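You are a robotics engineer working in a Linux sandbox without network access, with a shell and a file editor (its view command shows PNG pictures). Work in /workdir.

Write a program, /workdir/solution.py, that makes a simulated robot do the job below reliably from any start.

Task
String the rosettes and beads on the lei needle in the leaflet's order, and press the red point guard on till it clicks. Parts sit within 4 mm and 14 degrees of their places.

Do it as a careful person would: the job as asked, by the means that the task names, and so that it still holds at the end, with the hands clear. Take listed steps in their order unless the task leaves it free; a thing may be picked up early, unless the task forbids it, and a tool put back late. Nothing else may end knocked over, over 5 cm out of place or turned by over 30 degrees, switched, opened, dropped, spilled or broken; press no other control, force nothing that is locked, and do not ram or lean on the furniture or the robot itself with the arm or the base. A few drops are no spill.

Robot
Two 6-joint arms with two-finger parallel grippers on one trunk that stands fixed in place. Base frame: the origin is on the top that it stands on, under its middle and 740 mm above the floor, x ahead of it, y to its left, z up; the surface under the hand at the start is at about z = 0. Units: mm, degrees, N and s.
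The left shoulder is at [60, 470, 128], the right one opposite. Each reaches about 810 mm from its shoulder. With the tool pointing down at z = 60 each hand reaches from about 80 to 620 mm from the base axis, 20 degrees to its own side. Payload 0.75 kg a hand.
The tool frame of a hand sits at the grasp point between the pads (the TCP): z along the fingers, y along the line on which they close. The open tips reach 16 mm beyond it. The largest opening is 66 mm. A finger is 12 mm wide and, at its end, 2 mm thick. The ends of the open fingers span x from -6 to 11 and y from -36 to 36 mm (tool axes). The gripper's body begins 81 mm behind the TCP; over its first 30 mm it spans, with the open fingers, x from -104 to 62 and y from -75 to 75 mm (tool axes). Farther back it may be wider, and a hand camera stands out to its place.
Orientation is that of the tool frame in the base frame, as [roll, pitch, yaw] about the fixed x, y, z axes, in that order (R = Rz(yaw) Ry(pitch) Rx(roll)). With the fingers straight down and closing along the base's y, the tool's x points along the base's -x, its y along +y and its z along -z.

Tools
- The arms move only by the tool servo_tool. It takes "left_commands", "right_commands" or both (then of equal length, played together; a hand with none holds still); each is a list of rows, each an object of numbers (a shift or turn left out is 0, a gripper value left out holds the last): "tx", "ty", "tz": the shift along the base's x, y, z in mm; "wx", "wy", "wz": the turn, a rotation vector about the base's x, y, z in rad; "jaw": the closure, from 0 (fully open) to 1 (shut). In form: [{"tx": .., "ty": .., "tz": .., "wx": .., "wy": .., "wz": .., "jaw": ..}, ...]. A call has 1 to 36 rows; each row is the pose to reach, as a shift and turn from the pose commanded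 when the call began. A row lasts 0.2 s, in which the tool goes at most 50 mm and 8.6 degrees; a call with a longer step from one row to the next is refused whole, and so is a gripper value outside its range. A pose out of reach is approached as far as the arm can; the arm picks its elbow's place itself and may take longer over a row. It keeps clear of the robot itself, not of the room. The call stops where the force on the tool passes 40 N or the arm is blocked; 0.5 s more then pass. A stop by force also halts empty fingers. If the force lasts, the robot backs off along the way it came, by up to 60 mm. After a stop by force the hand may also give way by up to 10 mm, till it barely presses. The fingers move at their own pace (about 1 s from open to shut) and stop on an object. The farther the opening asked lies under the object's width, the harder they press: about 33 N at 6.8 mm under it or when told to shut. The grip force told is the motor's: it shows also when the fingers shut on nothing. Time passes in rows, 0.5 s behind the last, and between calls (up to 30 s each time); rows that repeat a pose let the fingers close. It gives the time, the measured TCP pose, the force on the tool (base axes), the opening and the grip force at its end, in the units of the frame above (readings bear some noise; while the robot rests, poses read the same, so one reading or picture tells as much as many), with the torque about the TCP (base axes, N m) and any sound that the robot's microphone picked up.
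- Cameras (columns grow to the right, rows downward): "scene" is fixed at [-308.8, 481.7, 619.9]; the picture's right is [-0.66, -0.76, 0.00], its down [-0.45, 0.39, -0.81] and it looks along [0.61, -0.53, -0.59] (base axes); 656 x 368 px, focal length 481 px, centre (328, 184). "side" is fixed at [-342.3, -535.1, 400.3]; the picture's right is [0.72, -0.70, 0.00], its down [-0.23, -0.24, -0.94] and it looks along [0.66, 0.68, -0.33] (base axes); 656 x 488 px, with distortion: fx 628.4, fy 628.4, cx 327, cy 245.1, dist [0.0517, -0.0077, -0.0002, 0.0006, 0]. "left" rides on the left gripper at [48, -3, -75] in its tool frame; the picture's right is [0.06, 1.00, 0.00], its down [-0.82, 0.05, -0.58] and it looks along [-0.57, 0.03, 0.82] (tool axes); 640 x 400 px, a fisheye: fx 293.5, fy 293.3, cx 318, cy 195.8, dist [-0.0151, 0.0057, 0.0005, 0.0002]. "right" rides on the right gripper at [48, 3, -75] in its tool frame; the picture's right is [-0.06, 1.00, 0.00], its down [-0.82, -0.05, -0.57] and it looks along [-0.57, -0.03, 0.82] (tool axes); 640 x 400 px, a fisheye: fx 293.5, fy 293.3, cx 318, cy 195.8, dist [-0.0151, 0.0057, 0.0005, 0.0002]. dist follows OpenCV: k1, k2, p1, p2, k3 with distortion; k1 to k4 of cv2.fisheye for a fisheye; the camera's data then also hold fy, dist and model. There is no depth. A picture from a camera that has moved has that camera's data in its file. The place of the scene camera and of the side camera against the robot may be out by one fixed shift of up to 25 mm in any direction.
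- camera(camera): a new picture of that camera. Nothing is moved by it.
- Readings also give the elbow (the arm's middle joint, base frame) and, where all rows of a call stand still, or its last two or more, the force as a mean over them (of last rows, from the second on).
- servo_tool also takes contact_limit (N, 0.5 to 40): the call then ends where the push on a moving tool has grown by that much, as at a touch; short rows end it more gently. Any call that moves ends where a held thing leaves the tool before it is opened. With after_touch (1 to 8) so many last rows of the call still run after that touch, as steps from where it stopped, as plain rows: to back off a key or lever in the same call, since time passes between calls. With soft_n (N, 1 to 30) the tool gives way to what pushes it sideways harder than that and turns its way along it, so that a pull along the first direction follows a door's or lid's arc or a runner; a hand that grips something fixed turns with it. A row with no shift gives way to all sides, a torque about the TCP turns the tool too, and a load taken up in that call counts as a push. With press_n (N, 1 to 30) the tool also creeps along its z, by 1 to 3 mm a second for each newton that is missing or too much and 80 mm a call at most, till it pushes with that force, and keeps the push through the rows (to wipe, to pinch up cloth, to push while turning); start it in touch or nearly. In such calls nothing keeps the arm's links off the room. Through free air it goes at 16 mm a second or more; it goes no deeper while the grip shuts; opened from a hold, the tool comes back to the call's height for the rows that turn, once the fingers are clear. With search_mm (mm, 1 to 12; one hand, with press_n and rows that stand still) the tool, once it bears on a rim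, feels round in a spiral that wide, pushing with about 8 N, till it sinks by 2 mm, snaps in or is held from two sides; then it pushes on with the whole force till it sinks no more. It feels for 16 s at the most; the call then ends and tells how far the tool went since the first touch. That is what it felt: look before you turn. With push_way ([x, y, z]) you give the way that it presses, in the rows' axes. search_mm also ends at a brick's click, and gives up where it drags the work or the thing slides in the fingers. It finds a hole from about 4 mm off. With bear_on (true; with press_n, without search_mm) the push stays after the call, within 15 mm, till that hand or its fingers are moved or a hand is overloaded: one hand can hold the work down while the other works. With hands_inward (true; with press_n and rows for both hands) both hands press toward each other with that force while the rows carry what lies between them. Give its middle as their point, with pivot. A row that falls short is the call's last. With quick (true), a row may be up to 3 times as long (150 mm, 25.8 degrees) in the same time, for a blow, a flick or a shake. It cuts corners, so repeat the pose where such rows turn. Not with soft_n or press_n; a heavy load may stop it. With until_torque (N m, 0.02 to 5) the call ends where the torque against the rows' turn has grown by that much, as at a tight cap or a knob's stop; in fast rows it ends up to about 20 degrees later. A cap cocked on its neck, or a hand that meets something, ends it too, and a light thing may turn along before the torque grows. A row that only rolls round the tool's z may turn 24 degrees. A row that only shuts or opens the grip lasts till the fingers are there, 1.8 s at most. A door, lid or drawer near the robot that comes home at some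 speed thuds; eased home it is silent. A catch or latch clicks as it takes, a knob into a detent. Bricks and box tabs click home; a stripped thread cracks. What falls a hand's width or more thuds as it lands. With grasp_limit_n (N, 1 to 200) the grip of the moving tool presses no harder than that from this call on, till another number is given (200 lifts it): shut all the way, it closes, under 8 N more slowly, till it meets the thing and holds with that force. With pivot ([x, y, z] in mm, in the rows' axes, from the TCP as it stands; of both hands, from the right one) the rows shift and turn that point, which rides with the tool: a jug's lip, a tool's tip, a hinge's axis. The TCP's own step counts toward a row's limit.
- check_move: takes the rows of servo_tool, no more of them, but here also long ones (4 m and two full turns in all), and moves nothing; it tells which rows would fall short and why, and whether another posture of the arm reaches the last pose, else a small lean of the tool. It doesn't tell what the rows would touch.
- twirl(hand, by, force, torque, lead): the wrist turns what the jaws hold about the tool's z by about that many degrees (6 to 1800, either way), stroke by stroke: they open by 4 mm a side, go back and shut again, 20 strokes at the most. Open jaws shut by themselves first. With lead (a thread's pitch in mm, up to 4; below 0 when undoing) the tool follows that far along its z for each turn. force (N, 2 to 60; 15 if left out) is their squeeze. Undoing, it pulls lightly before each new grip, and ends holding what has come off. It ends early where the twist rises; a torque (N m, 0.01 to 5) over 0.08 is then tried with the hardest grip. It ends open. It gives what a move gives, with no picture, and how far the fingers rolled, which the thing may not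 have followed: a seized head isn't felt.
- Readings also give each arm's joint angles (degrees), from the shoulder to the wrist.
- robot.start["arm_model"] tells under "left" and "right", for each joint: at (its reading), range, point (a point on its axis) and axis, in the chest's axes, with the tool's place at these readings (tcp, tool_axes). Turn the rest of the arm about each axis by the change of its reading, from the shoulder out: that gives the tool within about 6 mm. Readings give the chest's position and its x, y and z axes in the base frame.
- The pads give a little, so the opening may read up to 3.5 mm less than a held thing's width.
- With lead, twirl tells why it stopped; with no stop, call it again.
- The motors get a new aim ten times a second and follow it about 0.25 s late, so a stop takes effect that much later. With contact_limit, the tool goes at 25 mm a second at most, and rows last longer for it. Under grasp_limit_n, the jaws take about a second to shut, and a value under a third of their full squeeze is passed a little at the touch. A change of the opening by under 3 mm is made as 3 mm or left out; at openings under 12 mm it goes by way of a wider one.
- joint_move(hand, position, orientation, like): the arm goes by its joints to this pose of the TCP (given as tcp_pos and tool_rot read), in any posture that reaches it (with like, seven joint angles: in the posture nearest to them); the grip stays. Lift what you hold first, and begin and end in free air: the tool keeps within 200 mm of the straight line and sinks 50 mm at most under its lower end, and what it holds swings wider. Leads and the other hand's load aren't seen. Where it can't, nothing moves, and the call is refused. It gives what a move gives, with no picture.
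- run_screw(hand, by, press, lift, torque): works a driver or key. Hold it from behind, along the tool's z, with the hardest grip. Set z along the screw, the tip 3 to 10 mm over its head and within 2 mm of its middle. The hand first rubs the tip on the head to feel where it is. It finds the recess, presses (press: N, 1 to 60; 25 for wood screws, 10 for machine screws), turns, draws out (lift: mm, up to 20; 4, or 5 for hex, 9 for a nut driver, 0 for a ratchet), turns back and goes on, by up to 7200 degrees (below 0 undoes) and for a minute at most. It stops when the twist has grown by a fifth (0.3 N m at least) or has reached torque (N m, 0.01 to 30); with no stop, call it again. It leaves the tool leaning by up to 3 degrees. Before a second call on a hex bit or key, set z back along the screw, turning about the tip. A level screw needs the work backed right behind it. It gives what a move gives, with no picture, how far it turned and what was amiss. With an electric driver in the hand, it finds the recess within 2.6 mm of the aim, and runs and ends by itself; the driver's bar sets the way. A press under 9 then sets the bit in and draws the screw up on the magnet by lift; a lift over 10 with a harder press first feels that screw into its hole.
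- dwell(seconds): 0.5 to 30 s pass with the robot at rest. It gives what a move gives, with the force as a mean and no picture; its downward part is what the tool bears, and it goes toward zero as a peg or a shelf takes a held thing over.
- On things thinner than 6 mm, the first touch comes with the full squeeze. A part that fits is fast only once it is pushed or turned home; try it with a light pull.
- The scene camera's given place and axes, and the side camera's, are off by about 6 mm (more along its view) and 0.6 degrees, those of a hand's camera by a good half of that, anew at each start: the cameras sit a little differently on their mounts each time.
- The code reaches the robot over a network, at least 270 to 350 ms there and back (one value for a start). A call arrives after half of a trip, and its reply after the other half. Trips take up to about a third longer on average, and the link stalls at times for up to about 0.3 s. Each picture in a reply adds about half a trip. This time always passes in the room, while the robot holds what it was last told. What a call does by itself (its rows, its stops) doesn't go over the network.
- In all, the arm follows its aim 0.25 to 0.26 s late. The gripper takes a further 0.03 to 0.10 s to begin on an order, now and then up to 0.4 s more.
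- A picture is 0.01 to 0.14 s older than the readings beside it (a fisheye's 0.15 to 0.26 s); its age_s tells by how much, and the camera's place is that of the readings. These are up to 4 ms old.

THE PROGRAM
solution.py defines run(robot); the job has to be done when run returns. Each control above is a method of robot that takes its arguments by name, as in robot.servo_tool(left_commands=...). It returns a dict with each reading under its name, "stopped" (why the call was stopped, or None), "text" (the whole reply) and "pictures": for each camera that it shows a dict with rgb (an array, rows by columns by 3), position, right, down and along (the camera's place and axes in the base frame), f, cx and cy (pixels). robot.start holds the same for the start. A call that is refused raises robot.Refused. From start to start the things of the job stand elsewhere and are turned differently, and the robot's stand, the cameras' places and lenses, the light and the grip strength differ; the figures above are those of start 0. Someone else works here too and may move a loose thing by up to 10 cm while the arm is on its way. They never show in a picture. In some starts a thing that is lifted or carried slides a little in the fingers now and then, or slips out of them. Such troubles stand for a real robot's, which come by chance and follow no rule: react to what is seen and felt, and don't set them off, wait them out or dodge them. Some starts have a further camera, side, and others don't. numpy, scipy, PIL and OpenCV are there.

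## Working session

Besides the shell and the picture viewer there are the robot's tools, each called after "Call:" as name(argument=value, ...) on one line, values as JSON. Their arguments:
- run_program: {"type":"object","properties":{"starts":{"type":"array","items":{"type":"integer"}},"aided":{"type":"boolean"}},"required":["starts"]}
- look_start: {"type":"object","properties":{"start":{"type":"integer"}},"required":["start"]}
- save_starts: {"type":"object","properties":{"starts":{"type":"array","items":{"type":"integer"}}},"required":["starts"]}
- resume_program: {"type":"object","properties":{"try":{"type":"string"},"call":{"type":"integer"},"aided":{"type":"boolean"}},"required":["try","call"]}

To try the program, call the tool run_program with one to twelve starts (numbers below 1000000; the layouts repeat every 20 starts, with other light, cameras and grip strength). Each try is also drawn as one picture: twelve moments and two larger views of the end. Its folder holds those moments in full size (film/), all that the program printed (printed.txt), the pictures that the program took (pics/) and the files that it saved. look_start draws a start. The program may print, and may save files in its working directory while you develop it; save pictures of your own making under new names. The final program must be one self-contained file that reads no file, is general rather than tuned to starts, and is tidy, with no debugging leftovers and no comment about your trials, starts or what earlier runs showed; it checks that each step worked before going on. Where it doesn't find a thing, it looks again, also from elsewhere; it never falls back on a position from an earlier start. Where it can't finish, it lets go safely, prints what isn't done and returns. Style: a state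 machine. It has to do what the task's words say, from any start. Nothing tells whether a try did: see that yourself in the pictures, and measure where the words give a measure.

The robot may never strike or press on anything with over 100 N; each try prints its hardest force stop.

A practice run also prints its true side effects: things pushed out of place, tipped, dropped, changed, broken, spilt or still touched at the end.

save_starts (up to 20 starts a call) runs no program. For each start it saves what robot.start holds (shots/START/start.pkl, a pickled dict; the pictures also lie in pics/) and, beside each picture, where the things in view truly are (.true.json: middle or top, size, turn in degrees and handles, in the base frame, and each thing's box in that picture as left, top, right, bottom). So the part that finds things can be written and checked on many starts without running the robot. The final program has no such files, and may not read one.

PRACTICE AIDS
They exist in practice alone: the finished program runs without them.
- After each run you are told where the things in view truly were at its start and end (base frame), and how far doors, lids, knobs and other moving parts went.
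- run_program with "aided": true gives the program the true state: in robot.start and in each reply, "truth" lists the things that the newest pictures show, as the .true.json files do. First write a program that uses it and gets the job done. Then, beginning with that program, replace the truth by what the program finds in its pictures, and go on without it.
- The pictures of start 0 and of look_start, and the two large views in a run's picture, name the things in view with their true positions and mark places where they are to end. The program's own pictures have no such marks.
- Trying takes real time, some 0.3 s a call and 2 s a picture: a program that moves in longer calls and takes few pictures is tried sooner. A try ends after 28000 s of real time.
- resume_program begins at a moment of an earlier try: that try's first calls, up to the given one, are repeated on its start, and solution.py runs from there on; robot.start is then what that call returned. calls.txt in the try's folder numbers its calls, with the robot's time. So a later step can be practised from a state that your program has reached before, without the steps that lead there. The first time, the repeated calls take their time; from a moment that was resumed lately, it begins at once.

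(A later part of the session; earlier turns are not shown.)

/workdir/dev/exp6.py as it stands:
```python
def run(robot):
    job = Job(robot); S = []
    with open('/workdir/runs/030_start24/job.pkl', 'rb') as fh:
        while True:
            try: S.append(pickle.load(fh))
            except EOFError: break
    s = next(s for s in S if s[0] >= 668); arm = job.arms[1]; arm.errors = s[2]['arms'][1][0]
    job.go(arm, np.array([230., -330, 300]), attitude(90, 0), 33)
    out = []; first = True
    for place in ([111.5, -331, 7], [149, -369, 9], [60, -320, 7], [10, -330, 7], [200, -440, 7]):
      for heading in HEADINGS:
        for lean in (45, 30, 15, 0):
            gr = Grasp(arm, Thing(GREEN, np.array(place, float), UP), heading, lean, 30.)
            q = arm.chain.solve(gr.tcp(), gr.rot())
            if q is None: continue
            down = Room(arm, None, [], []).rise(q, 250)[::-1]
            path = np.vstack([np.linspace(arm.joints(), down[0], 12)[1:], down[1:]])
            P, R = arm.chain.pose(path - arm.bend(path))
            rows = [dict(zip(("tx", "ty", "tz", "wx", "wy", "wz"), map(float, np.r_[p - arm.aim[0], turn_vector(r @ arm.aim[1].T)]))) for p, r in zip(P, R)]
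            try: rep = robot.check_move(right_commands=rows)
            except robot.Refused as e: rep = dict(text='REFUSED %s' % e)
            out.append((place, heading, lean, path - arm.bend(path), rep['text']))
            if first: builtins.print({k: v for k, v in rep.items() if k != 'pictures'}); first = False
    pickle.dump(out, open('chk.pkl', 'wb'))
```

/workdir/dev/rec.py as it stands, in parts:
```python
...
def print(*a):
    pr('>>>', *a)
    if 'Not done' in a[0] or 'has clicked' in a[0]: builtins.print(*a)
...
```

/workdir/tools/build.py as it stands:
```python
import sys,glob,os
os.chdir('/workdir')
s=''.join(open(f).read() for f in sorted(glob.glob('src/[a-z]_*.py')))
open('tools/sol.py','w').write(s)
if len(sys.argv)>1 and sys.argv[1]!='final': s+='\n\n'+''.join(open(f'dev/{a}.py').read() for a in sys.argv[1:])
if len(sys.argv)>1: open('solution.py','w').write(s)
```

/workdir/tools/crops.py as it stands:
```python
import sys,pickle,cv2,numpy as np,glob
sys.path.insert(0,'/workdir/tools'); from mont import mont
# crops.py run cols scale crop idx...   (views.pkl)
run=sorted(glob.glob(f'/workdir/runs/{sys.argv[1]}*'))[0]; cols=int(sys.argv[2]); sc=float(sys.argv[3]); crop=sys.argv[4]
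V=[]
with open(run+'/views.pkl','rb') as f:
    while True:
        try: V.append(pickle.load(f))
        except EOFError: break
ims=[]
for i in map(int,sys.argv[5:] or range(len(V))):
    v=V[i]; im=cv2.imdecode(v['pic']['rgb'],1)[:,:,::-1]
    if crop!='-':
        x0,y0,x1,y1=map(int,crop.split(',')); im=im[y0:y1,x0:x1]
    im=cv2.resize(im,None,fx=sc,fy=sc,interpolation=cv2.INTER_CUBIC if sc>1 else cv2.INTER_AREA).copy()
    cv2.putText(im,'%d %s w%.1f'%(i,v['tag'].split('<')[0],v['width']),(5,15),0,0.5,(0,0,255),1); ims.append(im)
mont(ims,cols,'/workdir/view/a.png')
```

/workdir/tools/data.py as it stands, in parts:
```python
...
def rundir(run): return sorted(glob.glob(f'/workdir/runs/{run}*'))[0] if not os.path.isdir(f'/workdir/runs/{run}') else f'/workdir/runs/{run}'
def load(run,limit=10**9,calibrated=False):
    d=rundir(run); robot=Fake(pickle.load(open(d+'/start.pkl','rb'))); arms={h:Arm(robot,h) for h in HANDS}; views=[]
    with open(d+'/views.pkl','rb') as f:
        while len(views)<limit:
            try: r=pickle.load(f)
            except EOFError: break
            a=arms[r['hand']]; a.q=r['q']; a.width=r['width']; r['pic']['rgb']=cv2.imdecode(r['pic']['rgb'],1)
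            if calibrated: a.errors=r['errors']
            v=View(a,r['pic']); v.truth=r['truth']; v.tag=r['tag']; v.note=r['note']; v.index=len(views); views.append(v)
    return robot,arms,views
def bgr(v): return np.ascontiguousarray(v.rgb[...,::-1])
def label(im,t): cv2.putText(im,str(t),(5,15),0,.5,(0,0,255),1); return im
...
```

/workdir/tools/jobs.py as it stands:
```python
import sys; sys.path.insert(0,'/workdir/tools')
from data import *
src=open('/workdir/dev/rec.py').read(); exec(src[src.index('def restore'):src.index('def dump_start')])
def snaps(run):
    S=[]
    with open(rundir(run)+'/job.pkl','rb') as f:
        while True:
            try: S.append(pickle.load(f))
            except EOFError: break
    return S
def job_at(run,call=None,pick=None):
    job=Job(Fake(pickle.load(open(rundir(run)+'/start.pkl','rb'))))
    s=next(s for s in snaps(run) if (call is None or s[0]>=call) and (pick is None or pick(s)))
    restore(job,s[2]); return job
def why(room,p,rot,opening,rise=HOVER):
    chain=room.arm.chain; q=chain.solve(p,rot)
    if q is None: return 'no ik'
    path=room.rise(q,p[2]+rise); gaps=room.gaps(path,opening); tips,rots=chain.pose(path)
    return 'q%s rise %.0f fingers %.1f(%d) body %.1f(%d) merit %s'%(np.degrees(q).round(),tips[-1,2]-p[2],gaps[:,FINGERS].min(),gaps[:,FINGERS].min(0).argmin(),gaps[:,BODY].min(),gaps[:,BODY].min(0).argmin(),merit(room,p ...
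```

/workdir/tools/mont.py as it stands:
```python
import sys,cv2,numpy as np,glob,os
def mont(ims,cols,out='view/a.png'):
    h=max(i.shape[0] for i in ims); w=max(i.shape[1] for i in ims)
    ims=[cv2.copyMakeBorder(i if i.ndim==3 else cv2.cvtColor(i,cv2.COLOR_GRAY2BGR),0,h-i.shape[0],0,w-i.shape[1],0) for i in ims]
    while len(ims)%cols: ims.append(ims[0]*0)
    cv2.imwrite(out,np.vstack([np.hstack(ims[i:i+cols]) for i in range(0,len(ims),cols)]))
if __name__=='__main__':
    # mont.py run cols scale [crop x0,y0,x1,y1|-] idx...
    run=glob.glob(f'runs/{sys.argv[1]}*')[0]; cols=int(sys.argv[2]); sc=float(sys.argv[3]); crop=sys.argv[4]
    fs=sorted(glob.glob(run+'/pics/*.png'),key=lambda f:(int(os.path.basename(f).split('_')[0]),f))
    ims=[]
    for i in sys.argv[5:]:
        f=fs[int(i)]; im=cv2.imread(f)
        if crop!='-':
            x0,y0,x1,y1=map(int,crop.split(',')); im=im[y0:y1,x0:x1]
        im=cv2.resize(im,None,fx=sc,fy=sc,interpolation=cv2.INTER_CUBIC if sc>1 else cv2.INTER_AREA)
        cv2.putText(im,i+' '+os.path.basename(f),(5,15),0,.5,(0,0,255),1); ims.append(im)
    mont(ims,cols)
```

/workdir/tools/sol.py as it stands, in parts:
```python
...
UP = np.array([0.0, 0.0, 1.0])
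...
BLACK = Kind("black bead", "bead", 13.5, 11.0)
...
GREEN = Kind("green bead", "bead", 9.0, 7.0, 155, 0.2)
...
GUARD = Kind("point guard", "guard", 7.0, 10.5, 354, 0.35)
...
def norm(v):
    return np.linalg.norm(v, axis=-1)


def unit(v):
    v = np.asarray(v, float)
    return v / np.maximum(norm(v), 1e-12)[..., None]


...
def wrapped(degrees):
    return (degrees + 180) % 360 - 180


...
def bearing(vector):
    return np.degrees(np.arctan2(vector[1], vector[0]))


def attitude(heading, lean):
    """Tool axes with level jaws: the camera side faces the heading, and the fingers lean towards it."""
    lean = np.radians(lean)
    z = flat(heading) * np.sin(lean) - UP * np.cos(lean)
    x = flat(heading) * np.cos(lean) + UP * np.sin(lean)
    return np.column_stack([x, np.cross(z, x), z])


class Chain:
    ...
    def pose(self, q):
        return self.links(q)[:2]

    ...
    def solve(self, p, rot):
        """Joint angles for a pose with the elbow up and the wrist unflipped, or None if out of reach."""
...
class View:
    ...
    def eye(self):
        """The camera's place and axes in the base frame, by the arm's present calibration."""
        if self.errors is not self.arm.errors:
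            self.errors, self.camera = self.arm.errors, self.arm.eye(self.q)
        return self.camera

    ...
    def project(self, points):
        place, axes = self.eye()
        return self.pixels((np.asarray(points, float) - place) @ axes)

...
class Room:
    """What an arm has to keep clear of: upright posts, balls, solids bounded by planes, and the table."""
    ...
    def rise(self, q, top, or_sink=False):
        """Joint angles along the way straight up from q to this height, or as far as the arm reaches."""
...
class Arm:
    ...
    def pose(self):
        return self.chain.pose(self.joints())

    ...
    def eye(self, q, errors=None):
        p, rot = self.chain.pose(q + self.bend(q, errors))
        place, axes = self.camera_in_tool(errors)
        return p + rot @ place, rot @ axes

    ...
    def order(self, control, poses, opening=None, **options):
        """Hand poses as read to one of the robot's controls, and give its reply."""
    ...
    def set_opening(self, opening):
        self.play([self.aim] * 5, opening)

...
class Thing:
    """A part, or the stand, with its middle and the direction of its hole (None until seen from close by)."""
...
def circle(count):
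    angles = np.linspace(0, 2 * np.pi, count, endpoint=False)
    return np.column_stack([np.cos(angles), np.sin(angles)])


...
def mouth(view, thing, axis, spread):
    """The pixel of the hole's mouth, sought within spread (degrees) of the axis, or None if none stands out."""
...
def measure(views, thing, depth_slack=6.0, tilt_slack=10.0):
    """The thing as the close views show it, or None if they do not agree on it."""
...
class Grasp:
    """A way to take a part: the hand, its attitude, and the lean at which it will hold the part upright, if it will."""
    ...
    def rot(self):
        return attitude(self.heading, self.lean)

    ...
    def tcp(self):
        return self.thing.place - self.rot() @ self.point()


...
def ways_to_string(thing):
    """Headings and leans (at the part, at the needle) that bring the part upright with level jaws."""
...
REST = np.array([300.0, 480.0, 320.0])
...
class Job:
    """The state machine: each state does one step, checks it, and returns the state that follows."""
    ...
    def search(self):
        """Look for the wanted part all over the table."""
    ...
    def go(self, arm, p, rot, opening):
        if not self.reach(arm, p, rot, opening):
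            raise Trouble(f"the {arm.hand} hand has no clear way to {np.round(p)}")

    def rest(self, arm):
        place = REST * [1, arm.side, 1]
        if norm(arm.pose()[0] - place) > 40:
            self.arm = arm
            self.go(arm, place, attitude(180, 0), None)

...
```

```bash
cd /workdir && python3 tools/crops.py 032_start39 2 1 - 80 84 86 90 && cp view/a.png view/b.png && python3 tools/crops.py 032_start44 2 1 - 122 126 138 152 && cp view/a.png view/c.png && python3 tools/crops.py 032_start56 2 1 - 119 120 && cp view/a.png view/d.png
```

```text
(no output)
```

View /workdir/view/b.png

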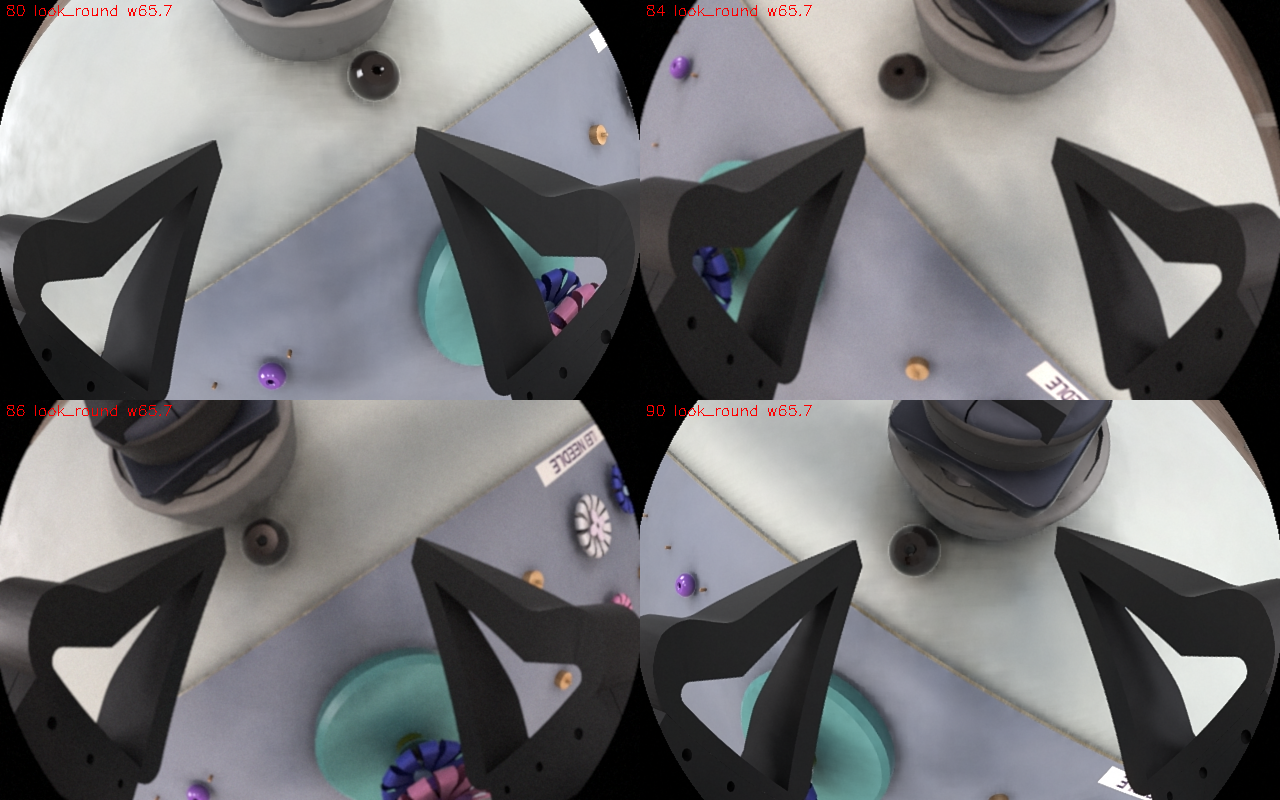

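View /workdir/runs/032_start39/film/11_1200s.png

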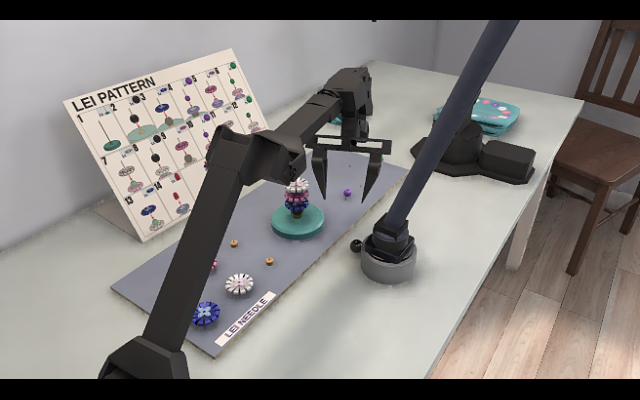

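View /workdir/view/c.png

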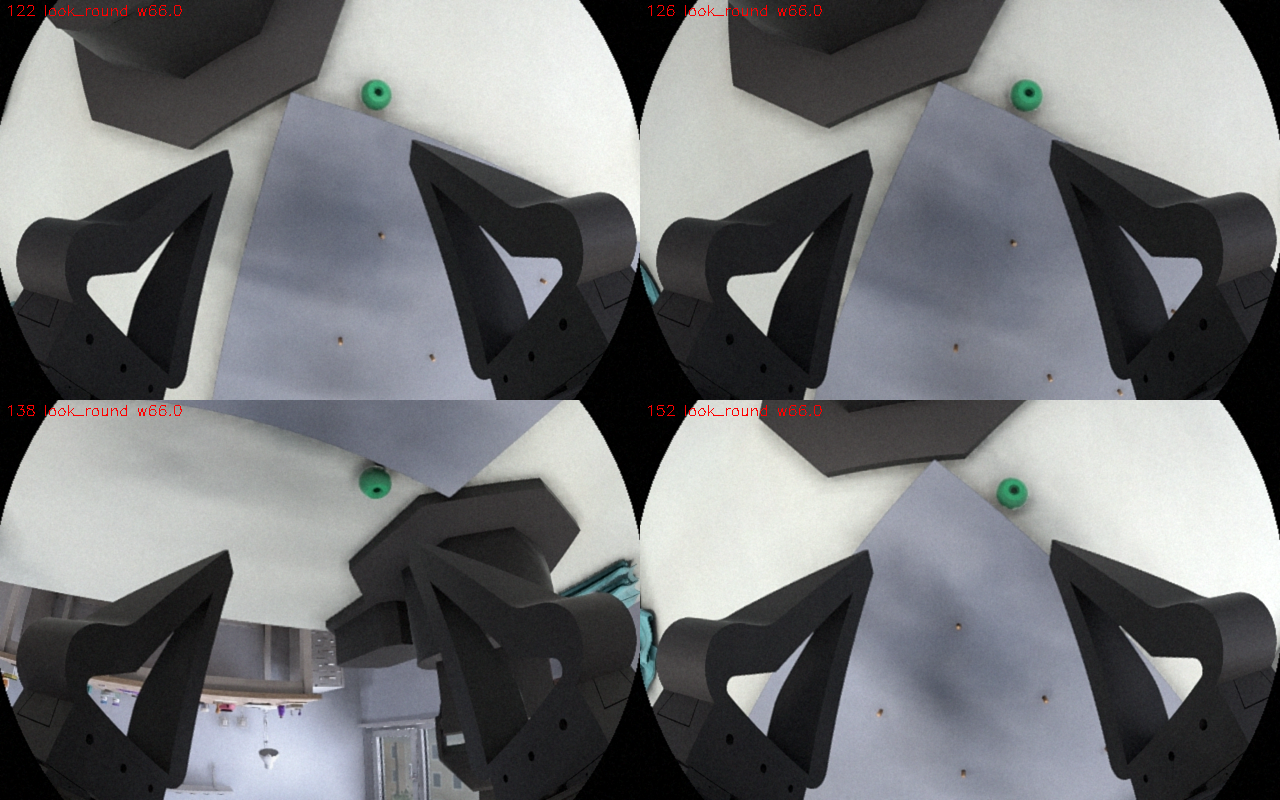

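View /workdir/view/d.png

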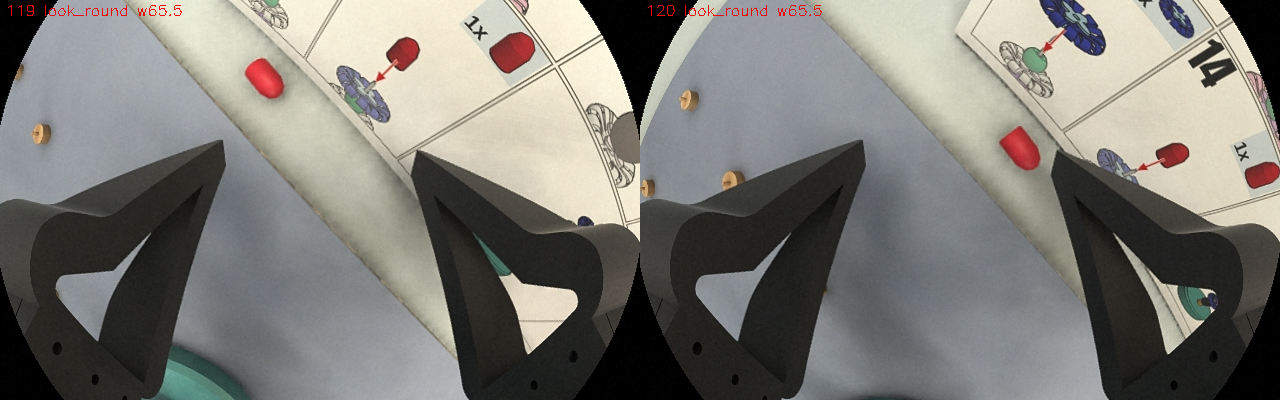

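```bash
cd /workdir && cat > dev/exp7.py <<'E'
import re
def run(robot):
    job = Job(robot); out = []
    job.rest(job.arms[0]); arm = job.arms[1]
    job.go(arm, np.array([200., -120, 280]), attitude(150, 15), 33)
    def probe(tag, places, rot, opening):
        q = arm.chain.solve(places[0], rot)
        if q is None: return
        down = Room(arm, None, [], []).rise(q, 200)[::-1][::3]
        P, R = arm.chain.pose(np.vstack([np.linspace(arm.q, down[0], 8)[1:], down[1:]]))
        poses = list(zip(P, R)) + [(p, rot) for p in places]
        try: text = arm.order(robot.check_move, poses, opening)['text']
        except Trouble as e: text = 'REFUSED %s' % e
        out.append((tag, len(P), np.array(places), rot, opening, text))
    for heading in (180, 165, 150, 135, 120, 105, 90, 0, 30, 60, -135, -150):
        for lean in ((15, 30, 45) if abs(heading) >= 90 else (-15, -30, -45)):
            for opening in (0, 40):
                probe(('trunk', heading, lean), [np.array([x, 0, 14.]) for x in np.arange(135, 39, -5)], attitude(heading, lean), opening)
    for heading in (180, -165, -150, -135, -120, -90, 165, 150, 120, 90, 0, 30, 60):
        for lean in ((0, 15, 30, 45, 60) if abs(heading) >= 90 else (-15, -30, -45)):
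            probe(('base', heading, lean), [np.array([104, y, 14.]) for y in np.arange(-260, -380, -6)], attitude(heading, lean), 30)
    pickle.dump(out, open('chk.pkl', 'wb'))
E
python3 tools/build.py rec exp7
```

```text
(no output)
```

Call:
run_program(starts=[39], aided=true)

```text
start 39: the program ran to its end; ended at 54 s after 119 calls; force stops 0; side effects: none; picture: runs/033_start39/film.png
truly, at the start (base frame, mm): large black bead middle [70.0, -5.0, 11.0], turned 55.0 degrees; blue rosette middle [180.0, 285.0, 21.0], turned -90.0 degrees; purple bead middle [182.0, -148.0, 16.0], turned 165.0 degrees; pink rosette middle [180.0, 125.0, 21.0], turned -90.0 degrees; green bead middle [204.0, -339.0, 7.0], turned -159.0 degrees; white rosette middle [180.0, 205.0, 21.0], turned -90.0 degrees; large black bead middle [312.0, -260.0, 20.0], turned -70.0 degrees; pink rosette middle [270.0, 205.0, 21.0], turned -90.0 degrees; purple bead middle [318.0, 30.0, 16.0], turned -64.0 degrees; white rosette middle [270.0, 285.0, 21.0], turned -90.0 degrees; green bead middle [307.0, -10.0, 16.0], turned -93.0 degrees; blue rosette middle [270.0, 125.0, 21.0], turned -90.0 degrees; point guard middle [374.0, 61.0, 16.0], turned 171.0 degrees; lei leaflet middle [516.0, 4.0, 133.0], turned -93.0 degrees; lei needle board middle [245.0, 0.0, 12.0], turned -90.0 degrees; needle stand middle [210.0, 0.0, 103.0], turned -90.0 degrees
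truly, at the end (base frame, mm): large black bead middle [70.0, -5.0, 11.0], turned 55.0 degrees; blue rosette middle [180.0, 285.0, 21.0], turned -90.0 degrees; purple bead middle [182.0, -148.0, 16.0], turned 165.0 degrees; pink rosette middle [180.0, 125.0, 21.0], turned -90.0 degrees; green bead middle [204.0, -339.0, 7.0], turned -159.0 degrees; white rosette middle [180.0, 205.0, 21.0], turned -90.0 degrees; large black bead middle [312.0, -260.0, 20.0], turned -70.0 degrees; pink rosette middle [270.0, 205.0, 21.0], turned -90.0 degrees; purple bead middle [318.0, 30.0, 16.0], turned -64.0 degrees; white rosette middle [270.0, 285.0, 21.0], turned -90.0 degrees; green bead middle [307.0, -10.0, 16.0], turned -93.0 degrees; blue rosette middle [270.0, 125.0, 21.0], turned -90.0 degrees; point guard middle [374.0, 61.0, 16.0], turned 171.0 degrees; needle stand middle [210.0, 0.0, 103.0], turned -90.0 degrees; lei needle board middle [245.0, 0.0, 12.0], turned -90.0 degrees; lei leaflet middle [516.0, 4.0, 133.0], turned -93.0 degrees
```

```bash
cd /workdir && cat > /tmp/c7.py <<'E'
import pickle,re,numpy as np,sys
O=pickle.load(open('/workdir/runs/033_start39/chk.pkl','rb'))
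print(O[0][5][:900]); print(O[-1][5][:700])
def first(n,text):
    m=re.search(r'fall short:(.*)',text)
    if not m: return None,''
    r=re.search(r'row (\d+): ([^;]*);',text)
    return (int(r.group(1))-1-n, r.group(2)[:14]) if r else (-99,text[:40])
rows={}
for tag,n,P,R,o,text in O:
    i,why=first(n,text); k=0 if tag[0]=='trunk' else 1
    s='all' if i is None else ('pre' if i<=0 else '%d'%P[i-1][k])+('' if 'arm would' in why else '*')
    rows.setdefault((tag[0],tag[1]),[]).append('l%d/o%d:%s'%(tag[2],o,s))
for k,v in rows.items(): print(k,'  '.join(v))
E
python3 /tmp/c7.py
```

```text
right hand would fall short: row 28, 29, 30, 31 (row 28: the arm would meet the robot's body; short by 8.0 mm and 0.0 degrees; no clear posture reaches the last pose from here)
right hand would fall short: row 5, 6, 7, 8, 9, 10, 11, 12, 13, 14, 15, 16, 17, 18, 19, 20, 21, 22, 23, 24, 25, 26, 27, 28, 29, 30, 31 (row 5: joint 6 at its end (1 is at the shoulder); short by 9.0 mm and 96.0 degrees; no clear posture reaches the last pose from here)
('trunk', 180) l15/o0:60  l15/o40:60  l30/o0:60  l30/o40:60  l45/o0:65  l45/o40:65
('trunk', 165) l15/o0:65  l15/o40:65  l30/o0:65  l30/o40:65  l45/o0:70  l45/o40:70
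('trunk', 150) l15/o0:75  l15/o40:75  l30/o0:75  l30/o40:75  l45/o0:75  l45/o40:75
('trunk', 135) l15/o0:85  l15/o40:85  l30/o0:80  l30/o40:80  l45/o0:80  l45/o40:80
('trunk', 120) l15/o0:90  l15/o40:90  l30/o0:85  l30/o40:85  l45/o0:80  l45/o40:80
('trunk', 105) l15/o0:95  l15/o40:95  l30/o0:85  l30/o40:85  l45/o0:85  l45/o40:85
('trunk', 90) l15/o0:100  l15/o40:100  l30/o0:95  l30/o40:95
('trunk', 0) l-15/o0:pre*  l-15/o40:pre*  l-30/o0:pre*  l-30/o40:pre*  l-45/o0:pre*  l-45/o40:pre*
('trunk', 30) l-15/o0:pre*  l-15/o40:pre*  l-30/o0:pre*  l-30/o40:pre*  l-45/o0:pre*  l-45/o40:pre*
('trunk', 60) l-15/o0:pre*  l-15/o40:pre*  l-30/o0:pre*  l-30/o40:pre*
('trunk', -135) l15/o0:80  l15/o40:80  l30/o0:80  l30/o40:80
('trunk', -150) l15/o0:75  l15/o40:75  l30/o0:75  l30/o40:75  l45/o0:75  l45/o40:75
('base', 180) l0/o30:-326  l15/o30:-326  l30/o30:-314  l45/o30:-314  l60/o30:-326
('base', -165) l0/o30:-320  l15/o30:-326  l30/o30:-332  l45/o30:-338  l60/o30:-344
('base', -150) l0/o30:-320  l15/o30:-326  l30/o30:-338  l45/o30:-344  l60/o30:-344
('base', -135) l0/o30:-320  l15/o30:-332  l30/o30:-350  l45/o30:-350  l60/o30:-350
('base', -120) l0/o30:-332  l15/o30:-344  l30/o30:-356  l45/o30:-356  l60/o30:-356
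('base', -90) l0/o30:-332  l15/o30:-344  l30/o30:-356  l45/o30:-362  l60/o30:-362
('base', 165) l0/o30:-326  l15/o30:-326  l30/o30:-290  l45/o30:-296  l60/o30:-296
('base', 150) l0/o30:-320  l15/o30:-314  l30/o30:-284  l45/o30:-278  l60/o30:-278
('base', 120) l0/o30:-326  l15/o30:-314
('base', 90) l0/o30:-332  l15/o30:-278
('base', 0) l-15/o30:pre*  l-30/o30:pre*  l-45/o30:pre*
('base', 30) l-15/o30:pre*  l-30/o30:pre*  l-45/o30:pre*
('base', 60) l-15/o30:pre*
```

```bash
cd /workdir && cat > dev/exp7.py <<'E'
import re
def run(robot):
    job = Job(robot); out = []
    job.rest(job.arms[0]); arm = job.arms[1]
    def probe(tag, places, rot, opening):
        q = arm.chain.solve(places[0], rot)
        if q is None: return
        down = Room(arm, None, [], []).rise(q, 200)[::-1][::3]
        P, R = arm.chain.pose(np.vstack([np.linspace(arm.q, down[0], 8)[1:], down[1:]]))
        poses = list(zip(P, R)) + [(p, rot) for p in places]
        try: text = arm.order(robot.check_move, poses, None)['text']
        except Trouble as e: text = 'REFUSED %s' % e
        out.append((tag, len(P), np.array(places), rot, opening, text))
    for opening in (0, 36, 66):
        job.go(arm, np.array([200., -120, 280]), attitude(150, 15), opening); arm.set_opening(opening)
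        for heading in (180, 165, 150, 135, 120, 90, -150):
            for lean in (15, 30, 45):
                probe(('trunk', heading, lean), [np.array([x, 0, 14.]) for x in np.arange(106, 47, -3)], attitude(heading, lean), opening)
        for heading in (180, -165, -150, -135):
            for lean in (15, 30, 45):
                probe(('base', heading, lean), [np.array([104, y, 14.]) for y in np.arange(-290, -370, -4)], attitude(heading, lean), opening)
    job.go(arm, np.array([200., -180, 280]), attitude(30, -15), 36); arm.set_opening(36)
    for heading in (-60, -30, 0, 30, 60):
        for lean in (-15, -30, -45):
            probe(('trunk', heading, lean), [np.array([x, 0, 14.]) for x in np.arange(135, 39, -5)], attitude(heading, lean), 36)
            probe(('base', heading, lean), [np.array([104, y, 14.]) for y in np.arange(-260, -380, -6)], attitude(heading, lean), 36)
    pickle.dump(out, open('chk.pkl', 'wb'))
E
python3 tools/build.py rec exp7
```

```text
(no output)
```

Call:
run_program(starts=[39], aided=true)

```text
start 39: the program ran to its end; ended at 76 s after 128 calls; force stops 0; side effects: none; picture: runs/034_start39/film.png
truly, at the start (base frame, mm): large black bead middle [70.0, -5.0, 11.0], turned 55.0 degrees; blue rosette middle [180.0, 285.0, 21.0], turned -90.0 degrees; purple bead middle [182.0, -148.0, 16.0], turned 165.0 degrees; pink rosette middle [180.0, 125.0, 21.0], turned -90.0 degrees; green bead middle [204.0, -339.0, 7.0], turned -159.0 degrees; white rosette middle [180.0, 205.0, 21.0], turned -90.0 degrees; large black bead middle [312.0, -260.0, 20.0], turned -70.0 degrees; pink rosette middle [270.0, 205.0, 21.0], turned -90.0 degrees; purple bead middle [318.0, 30.0, 16.0], turned -64.0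 degrees; white rosette middle [270.0, 285.0, 21.0], turned -90.0 degrees; green bead middle [307.0, -10.0, 16.0], turned -93.0 degrees; blue rosette middle [270.0, 125.0, 21.0], turned -90.0 degrees; point guard middle [374.0, 61.0, 16.0], turned 171.0 degrees; lei leaflet middle [516.0, 4.0, 133.0], turned -93.0 degrees; lei needle board middle [245.0, 0.0, 12.0], turned -90.0 degrees; needle stand middle [210.0, 0.0, 103.0], turned -90.0 degrees
truly, at the end (base frame, mm): large black bead middle [70.0, -5.0, 11.0], turned 55.0 degrees; blue rosette middle [180.0, 285.0, 21.0], turned -90.0 degrees; purple bead middle [182.0, -148.0, 16.0], turned 165.0 degrees; pink rosette middle [180.0, 125.0, 21.0], turned -90.0 degrees; green bead middle [204.0, -339.0, 7.0], turned -159.0 degrees; white rosette middle [180.0, 205.0, 21.0], turned -90.0 degrees; large black bead middle [312.0, -260.0, 20.0], turned -70.0 degrees; pink rosette middle [270.0, 205.0, 21.0], turned -90.0 degrees; purple bead middle [318.0, 30.0, 16.0], turned -64.0 degrees; white rosette middle [270.0, 285.0, 21.0], turned -90.0 degrees; green bead middle [307.0, -10.0, 16.0], turned -93.0 degrees; blue rosette middle [270.0, 125.0, 21.0], turned -90.0 degrees; point guard middle [374.0, 61.0, 16.0], turned 171.0 degrees; needle stand middle [210.0, 0.0, 103.0], turned -90.0 degrees; lei needle board middle [245.0, 0.0, 12.0], turned -90.0 degrees; lei leaflet middle [516.0, 4.0, 133.0], turned -93.0 degrees
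```

```bash
cd /workdir && sed -i 's/033_start39/034_start39/; s/^print(O.*//' /tmp/c7.py && python3 /tmp/c7.py
```

```text
('trunk', 180) l15/o0:64  l30/o0:64  l45/o0:64  l15/o36:61  l30/o36:61  l45/o36:61  l15/o66:52  l30/o66:52  l45/o66:52
('trunk', 165) l15/o0:64  l30/o0:64  l45/o0:64  l15/o36:67  l30/o36:67  l45/o36:67  l15/o66:64  l30/o66:64  l45/o66:64
('trunk', 150) l15/o0:70  l30/o0:64  l45/o0:64  l15/o36:73  l30/o36:73  l45/o36:73  l15/o66:73  l30/o66:73  l45/o66:76
('trunk', 135) l15/o0:73  l30/o0:67  l45/o0:64  l15/o36:82  l30/o36:79  l45/o36:76  l15/o66:88  l30/o66:85  l45/o66:85
('trunk', 120) l15/o0:73  l30/o0:67  l45/o0:64  l15/o36:88  l30/o36:82  l45/o36:79  l15/o66:100  l30/o66:94  l45/o66:91
('trunk', 90) l30/o0:97  l30/o36:97  l30/o66:103
('trunk', -150) l15/o0:70  l30/o0:67  l45/o0:64  l15/o36:73  l30/o36:73  l45/o36:73  l15/o66:76  l30/o66:73  l45/o66:76
('base', 180) l15/o0:-346  l30/o0:-318  l45/o0:-318  l15/o36:-326  l30/o36:-318  l45/o36:-318  l15/o66:-310  l30/o66:-314  l45/o66:-314
('base', -165) l15/o0:-342  l30/o0:-350  l45/o0:-354  l15/o36:-326  l30/o36:-330  l45/o36:-338  l15/o66:-310  l30/o66:-318  l45/o66:-326
('base', -150) l15/o0:-342  l30/o0:-350  l45/o0:-358  l15/o36:-326  l30/o36:-338  l45/o36:-346  l15/o66:-318  l30/o66:-326  l45/o66:-334
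('base', -135) l15/o0:-346  l30/o0:-358  l45/o0:-362  l15/o36:-334  l30/o36:-346  l45/o36:-350  l15/o66:-330  l30/o66:-342  l45/o66:-342
('trunk', -60) l-15/o36:85  l-30/o36:80  l-45/o36:80
('base', -60) l-15/o36:-314
('trunk', -30) l-15/o36:70  l-30/o36:70  l-45/o36:70
('base', -30) l-15/o36:-314  l-30/o36:-284  l-45/o36:-278
('trunk', 0) l-15/o36:80  l-30/o36:55  l-45/o36:55
('base', 0) l-15/o36:-326  l-30/o36:-326  l-45/o36:-326
('trunk', 30) l-15/o36:75  l-30/o36:70  l-45/o36:70
('base', 30) l-15/o36:-332  l-30/o36:-338  l-45/o36:-350
('trunk', 60) l-15/o36:90  l-30/o36:85
('base', 60) l-15/o36:-350
```

```bash
cd /workdir && cat > /tmp/l16.py <<'E'
import sys; sys.path.insert(0,'/workdir/tools')
from jobs import *
job=job_at('032_start56',call=697,pick=lambda s:s[1]=='choose' or 1)
job=job_at('032_start56',call=693,pick=lambda s:s[1]=='choose')
for a in job.arms: a.q=a.chain.solve(REST*[1,a.side,1],attitude(180,0))
t=[t for t in job.loose if t.kind is GUARD][0]; print(t.place,t.axis, job.stand.place, job.easel[0], job.board[1])
for arm in job.arms:
    room=job.room(arm,t,True)
    for way in ways_to_string(t)+[(h,l,None) for h in wrapped(bearing(t.axis)+np.arange(0,360,90)) for l in (45,36,30,22,15,0,-15,-22,-30,-36)]:
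        G=Grasp(arm,t,*way); s=why(room,G.tcp(),G.rot(),G.opening())
        if s!='no ik': print(arm.hand,np.round(way[:2]),way[2],s)
E
python3 /tmp/l16.py
```

```text
[397.09 155.4    6.9 ] [-0.08 -0.99  0.09] [206.69  50.8   20.28] [  -0.87    0.01    0.49 -360.53] [  1.     0.     0.   371.44]
left [-95. -27.] 58.0 q[ 51.  43.  69. -18.  89. 140.] rise 48 fingers -1.8(0) body -1.1(0) merit None
left [-95.  45.] None q[ 25.  25. 112.  65.  47.  62.] rise 48 fingers -9.0(1) body -18.0(0) merit None
left [-95.  36.] None q[ 29.  23. 109.  50.  44.  78.] rise 48 fingers -8.3(1) body -11.8(0) merit None
left [-95.  30.] None q[ 31.  23. 106.  40.  44.  89.] rise 48 fingers -7.0(1) body -8.2(0) merit None
left [-95.  22.] None q[ 35.  23. 102.  27.  46. 103.] rise 48 fingers -5.9(1) body -4.3(0) merit None
left [-95.  15.] None q[ 37.  24.  99.  17.  50. 113.] rise 48 fingers -5.0(1) body -1.7(0) merit None
left [-95.   0.] None q[ 43.  29.  89.   0.  62. 128.] rise 48 fingers -3.1(1) body 1.1(0) merit None
left [-95. -15.] None q[ 48.  36.  79. -11.  76. 137.] rise 48 fingers -1.3(0) body 1.5(0) merit None
left [-95. -22.] None q[ 50.  40.  73. -15.  83. 139.] rise 48 fingers -1.6(0) body 0.3(0) merit None
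left [-95. -30.] None q[ 52.  44.  67. -20.  92. 141.] rise 48 fingers -1.9(0) body -2.1(0) merit None
left [-95. -36.] None q[ 53.  48.  61. -23.  98. 141.] rise 48 fingers -1.5(0) body -4.5(0) merit None
left [-5. 45.] None q[ 58.  21. 119. -76.  36. -63.] rise 48 fingers -6.5(0) body -25.5(4) merit None
left [-5. 36.] None q[ 55.  20. 114. -55.  34. -86.] rise 48 fingers -6.5(0) body -6.4(4) merit None
left [-5. 30.] None q[  53.   20.  111.  -41.   35. -101.] rise 48 fingers -6.5(0) body 7.1(4) merit None
left [-5. 22.] None q[  50.   21.  106.  -25.   40. -117.] rise 48 fingers -7.5(1) body 24.8(4) merit None
left [-5. 15.] None q[  48.   23.  101.  -14.   46. -128.] rise 48 fingers -8.3(1) body 31.3(6) merit None
left [-5.  0.] None q[  43.   29.   89.   -0.   62. -142.] rise 48 fingers -9.0(1) body 4.0(6) merit None
left [ -5. -15.] None q[  39.   37.   76.    9.   79. -148.] rise 48 fingers -9.0(1) body -18.0(6) merit None
left [ -5. -22.] None q[  38.   42.   69.   12.   88. -149.] rise 48 fingers -9.0(1) body -18.0(6) merit None
left [ -5. -30.] None q[  36.   48.   61.   15.   98. -150.] rise 48 fingers -9.0(1) body -24.6(9) merit None
left [ -5. -36.] None q[  35.   53.   53.   18.  105. -149.] rise 48 fingers -13.2(4) body -44.0(9) merit None
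left [85. 45.] None q[ 55.  55.  52. -28. 108. -40.] rise 48 fingers -1.0(5) body -14.3(4) merit None
left [85. 36.] None q[ 53.  49.  61. -23.  98. -39.] rise 48 fingers -1.5(5) body -4.5(3) merit None
left [85. 30.] None q[ 52.  44.  67. -20.  92. -39.] rise 48 fingers -1.9(5) body -2.1(3) merit None
left [85. 22.] None q[ 50.  40.  73. -15.  84. -41.] rise 48 fingers -1.6(5) body 0.3(3) merit None
left [85. 15.] None q[ 48.  36.  79. -11.  76. -43.] rise 48 fingers -1.3(5) body 1.5(3) merit None
left [85.  0.] None q[ 43.  29.  89.  -0.  62. -52.] rise 48 fingers -3.1(6) body 1.1(3) merit None
left [ 85. -15.] None q[ 37.  24.  99.  16.  50. -67.] rise 48 fingers -5.0(6) body -1.7(3) merit None
left [ 85. -22.] None q[ 35.  23. 102.  27.  46. -77.] rise 48 fingers -5.9(6) body -4.3(3) merit None
left [ 85. -30.] None q[ 31.  23. 106.  40.  44. -91.] rise 48 fingers -7.0(6) body -8.2(3) merit None
left [ 85. -36.] None q[  29.   23.  109.   50.   44. -102.] rise 48 fingers -8.3(6) body -11.8(3) merit None
left [175.  45.] None q[ 34.  61.  40.  23. 118.  33.] rise 24 fingers -24.6(9) body -47.1(10) merit None
left [175.  36.] None q[ 35.  53.  53.  18. 105.  31.] rise 48 fingers -13.2(9) body -44.0(9) merit None
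left [175.  30.] None q[36. 48. 60. 15. 98. 30.] rise 48 fingers -9.0(6) body -43.0(4) merit None
left [175.  22.] None q[38. 42. 69. 12. 88. 31.] rise 48 fingers -9.0(6) body -43.0(4) merit None
left [175.  15.] None q[39. 37. 76.  9. 79. 32.] rise 48 fingers -9.0(6) body -43.0(4) merit None
left [175.   0.] None q[43. 29. 89.  0. 62. 38.] rise 48 fingers -9.0(6) body -34.1(4) merit None
left [175. -15.] None q[ 48.  23. 101. -14.  46.  52.] rise 48 fingers -8.3(6) body 2.3(4) merit None
left [175. -22.] None q[ 50.  21. 106. -25.  40.  63.] rise 48 fingers -7.5(6) body 19.0(4) merit None
left [175. -30.] None q[ 53.  20. 111. -40.  35.  79.] rise 48 fingers -6.5(5) body 37.1(4) merit None
left [175. -36.] None q[ 55.  20. 114. -55.  34.  94.] rise 48 fingers -6.5(5) body 29.5(6) merit None
right [85. 45.] None q[ 56.  58.  46.  34.  39. 131.] rise 48 fingers -1.0(5) body -14.3(4) merit None
```

```bash
cd /workdir && cat > /tmp/l16b.py <<'E'
import sys; sys.path.insert(0,'/workdir/tools')
from jobs import *
last=None
for c,name,s in snaps('032_start56'):
    cur=[(k[:6],*p.round().astype(int).tolist()) for k,p,a in s['loose']]
    new=[x for x in cur if last is not None and not any(x[0]==y[0] and norm(np.subtract(x[1:],y[1:]))<12 for y in last)]
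    if new: print(c,name,s['strung'],new)
    last=cur
    if c==693 or c==697: print('  now',cur)
E
python3 /tmp/l16b.py
```

```text
76 choose 0 [('point ', 398, 158, 7), ('green ', 327, 106, 15), ('pink r', 266, 257, 20), ('white ', 266, 336, 21), ('purple', 225, -39, 16), ('blue r', 267, 177, 21), ('purple', 356, -58, 16), ('black ', 226, -161, 18), ('white ', 176, 256, 23), ('pink r', 177, 177, 18), ('black ', 276, -212, 18), ('blue r', 176, 336, 20), ('green ', -3, -271, 10)]
495 choose 8 [('white ', 420, 183, 16)]
  now [('white ', 420, 183, 16)]
  now [('white ', 420, 183, 16)]
702 choose 12 [('point ', 397, 158, 10)]
713 choose 12 [('point ', 397, 158, 10)]
724 choose 12 [('point ', 398, 158, 10)]
735 choose 12 [('point ', 397, 158, 10)]
746 choose 12 [('point ', 398, 158, 9)]
757 choose 12 [('point ', 397, 158, 9)]
768 choose 12 [('point ', 398, 157, 11)]
787 choose 12 [('point ', 398, 158, 9)]
798 choose 12 [('point ', 397, 158, 10)]
809 choose 12 [('point ', 398, 158, 10)]
820 choose 12 [('point ', 397, 158, 11)]
831 choose 12 [('point ', 397, 158, 10)]
```

```bash
cd /workdir && cat > /tmp/tilt.py <<'E'
import sys; sys.path.insert(0,'/workdir/tools')
from data import *
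ims=[]
for run,sets in (('032_start39',[(82,83),(92,93),(100,101),(105,106),(80,81)]),('032_start44',[(140,141),(182,183)])):
    robot,arms,views=load(run)
    R=[]
    with open(rundir(run)+'/views.pkl','rb') as f:
        while True:
            try: R.append(pickle.load(f)['errors'])
            except EOFError: break
    W=pickle.load(open(rundir(run)+'/job.pkl','rb'))
    for pair in sets:
        vs=[views[i] for i in pair]; vs[0].arm.errors=R[pair[0]]
        kind,place=(BLACK,np.array([74,-9,10.])) if '39' in run else (GREEN,np.array([110,-332,8.]))
        m=measure(vs,Thing(kind,place)); print(pair,m and (m.place,m.axis))
        t=m or Thing(kind,place,UP)
        for v in vs:
            c=v.project(t.place); im=cv2.getRectSubPix(bgr(v),(71,71),tuple(c)); im=cv2.resize(im,None,fx=4,fy=4,interpolation=cv2.INTER_CUBIC)
            im=(255*(im/255.)**0.6).astype(np.uint8)
            o=mouth(v,replace(t,axis=UP),unit(v.eye()[0]-t.place),68)
            if o is not None: cv2.circle(im,tuple(((o-c+35.5)*4).astype(int)),3,(0,0,255),-1)
            ims.append(label(im,v.index))
mont(ims,5,'/workdir/view/a.png')
E
python3 /tmp/tilt.py
```

```text
(82, 83) None
(92, 93) (array([73.26, -9.92, 10.36]), array([-0.41, -0.69,  0.6 ]))
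(100, 101) (array([74.43, -9.24,  7.74]), array([-0.46, -0.68,  0.57]))
(105, 106) None
(80, 81) (array([73.99, -9.29, 10.83]), array([ 0.01, -0.03,  1.  ]))
(140, 141) (array([ 110.09, -331.66,    9.  ]), array([-0.73, -0.09,  0.68]))
(182, 183) None
```

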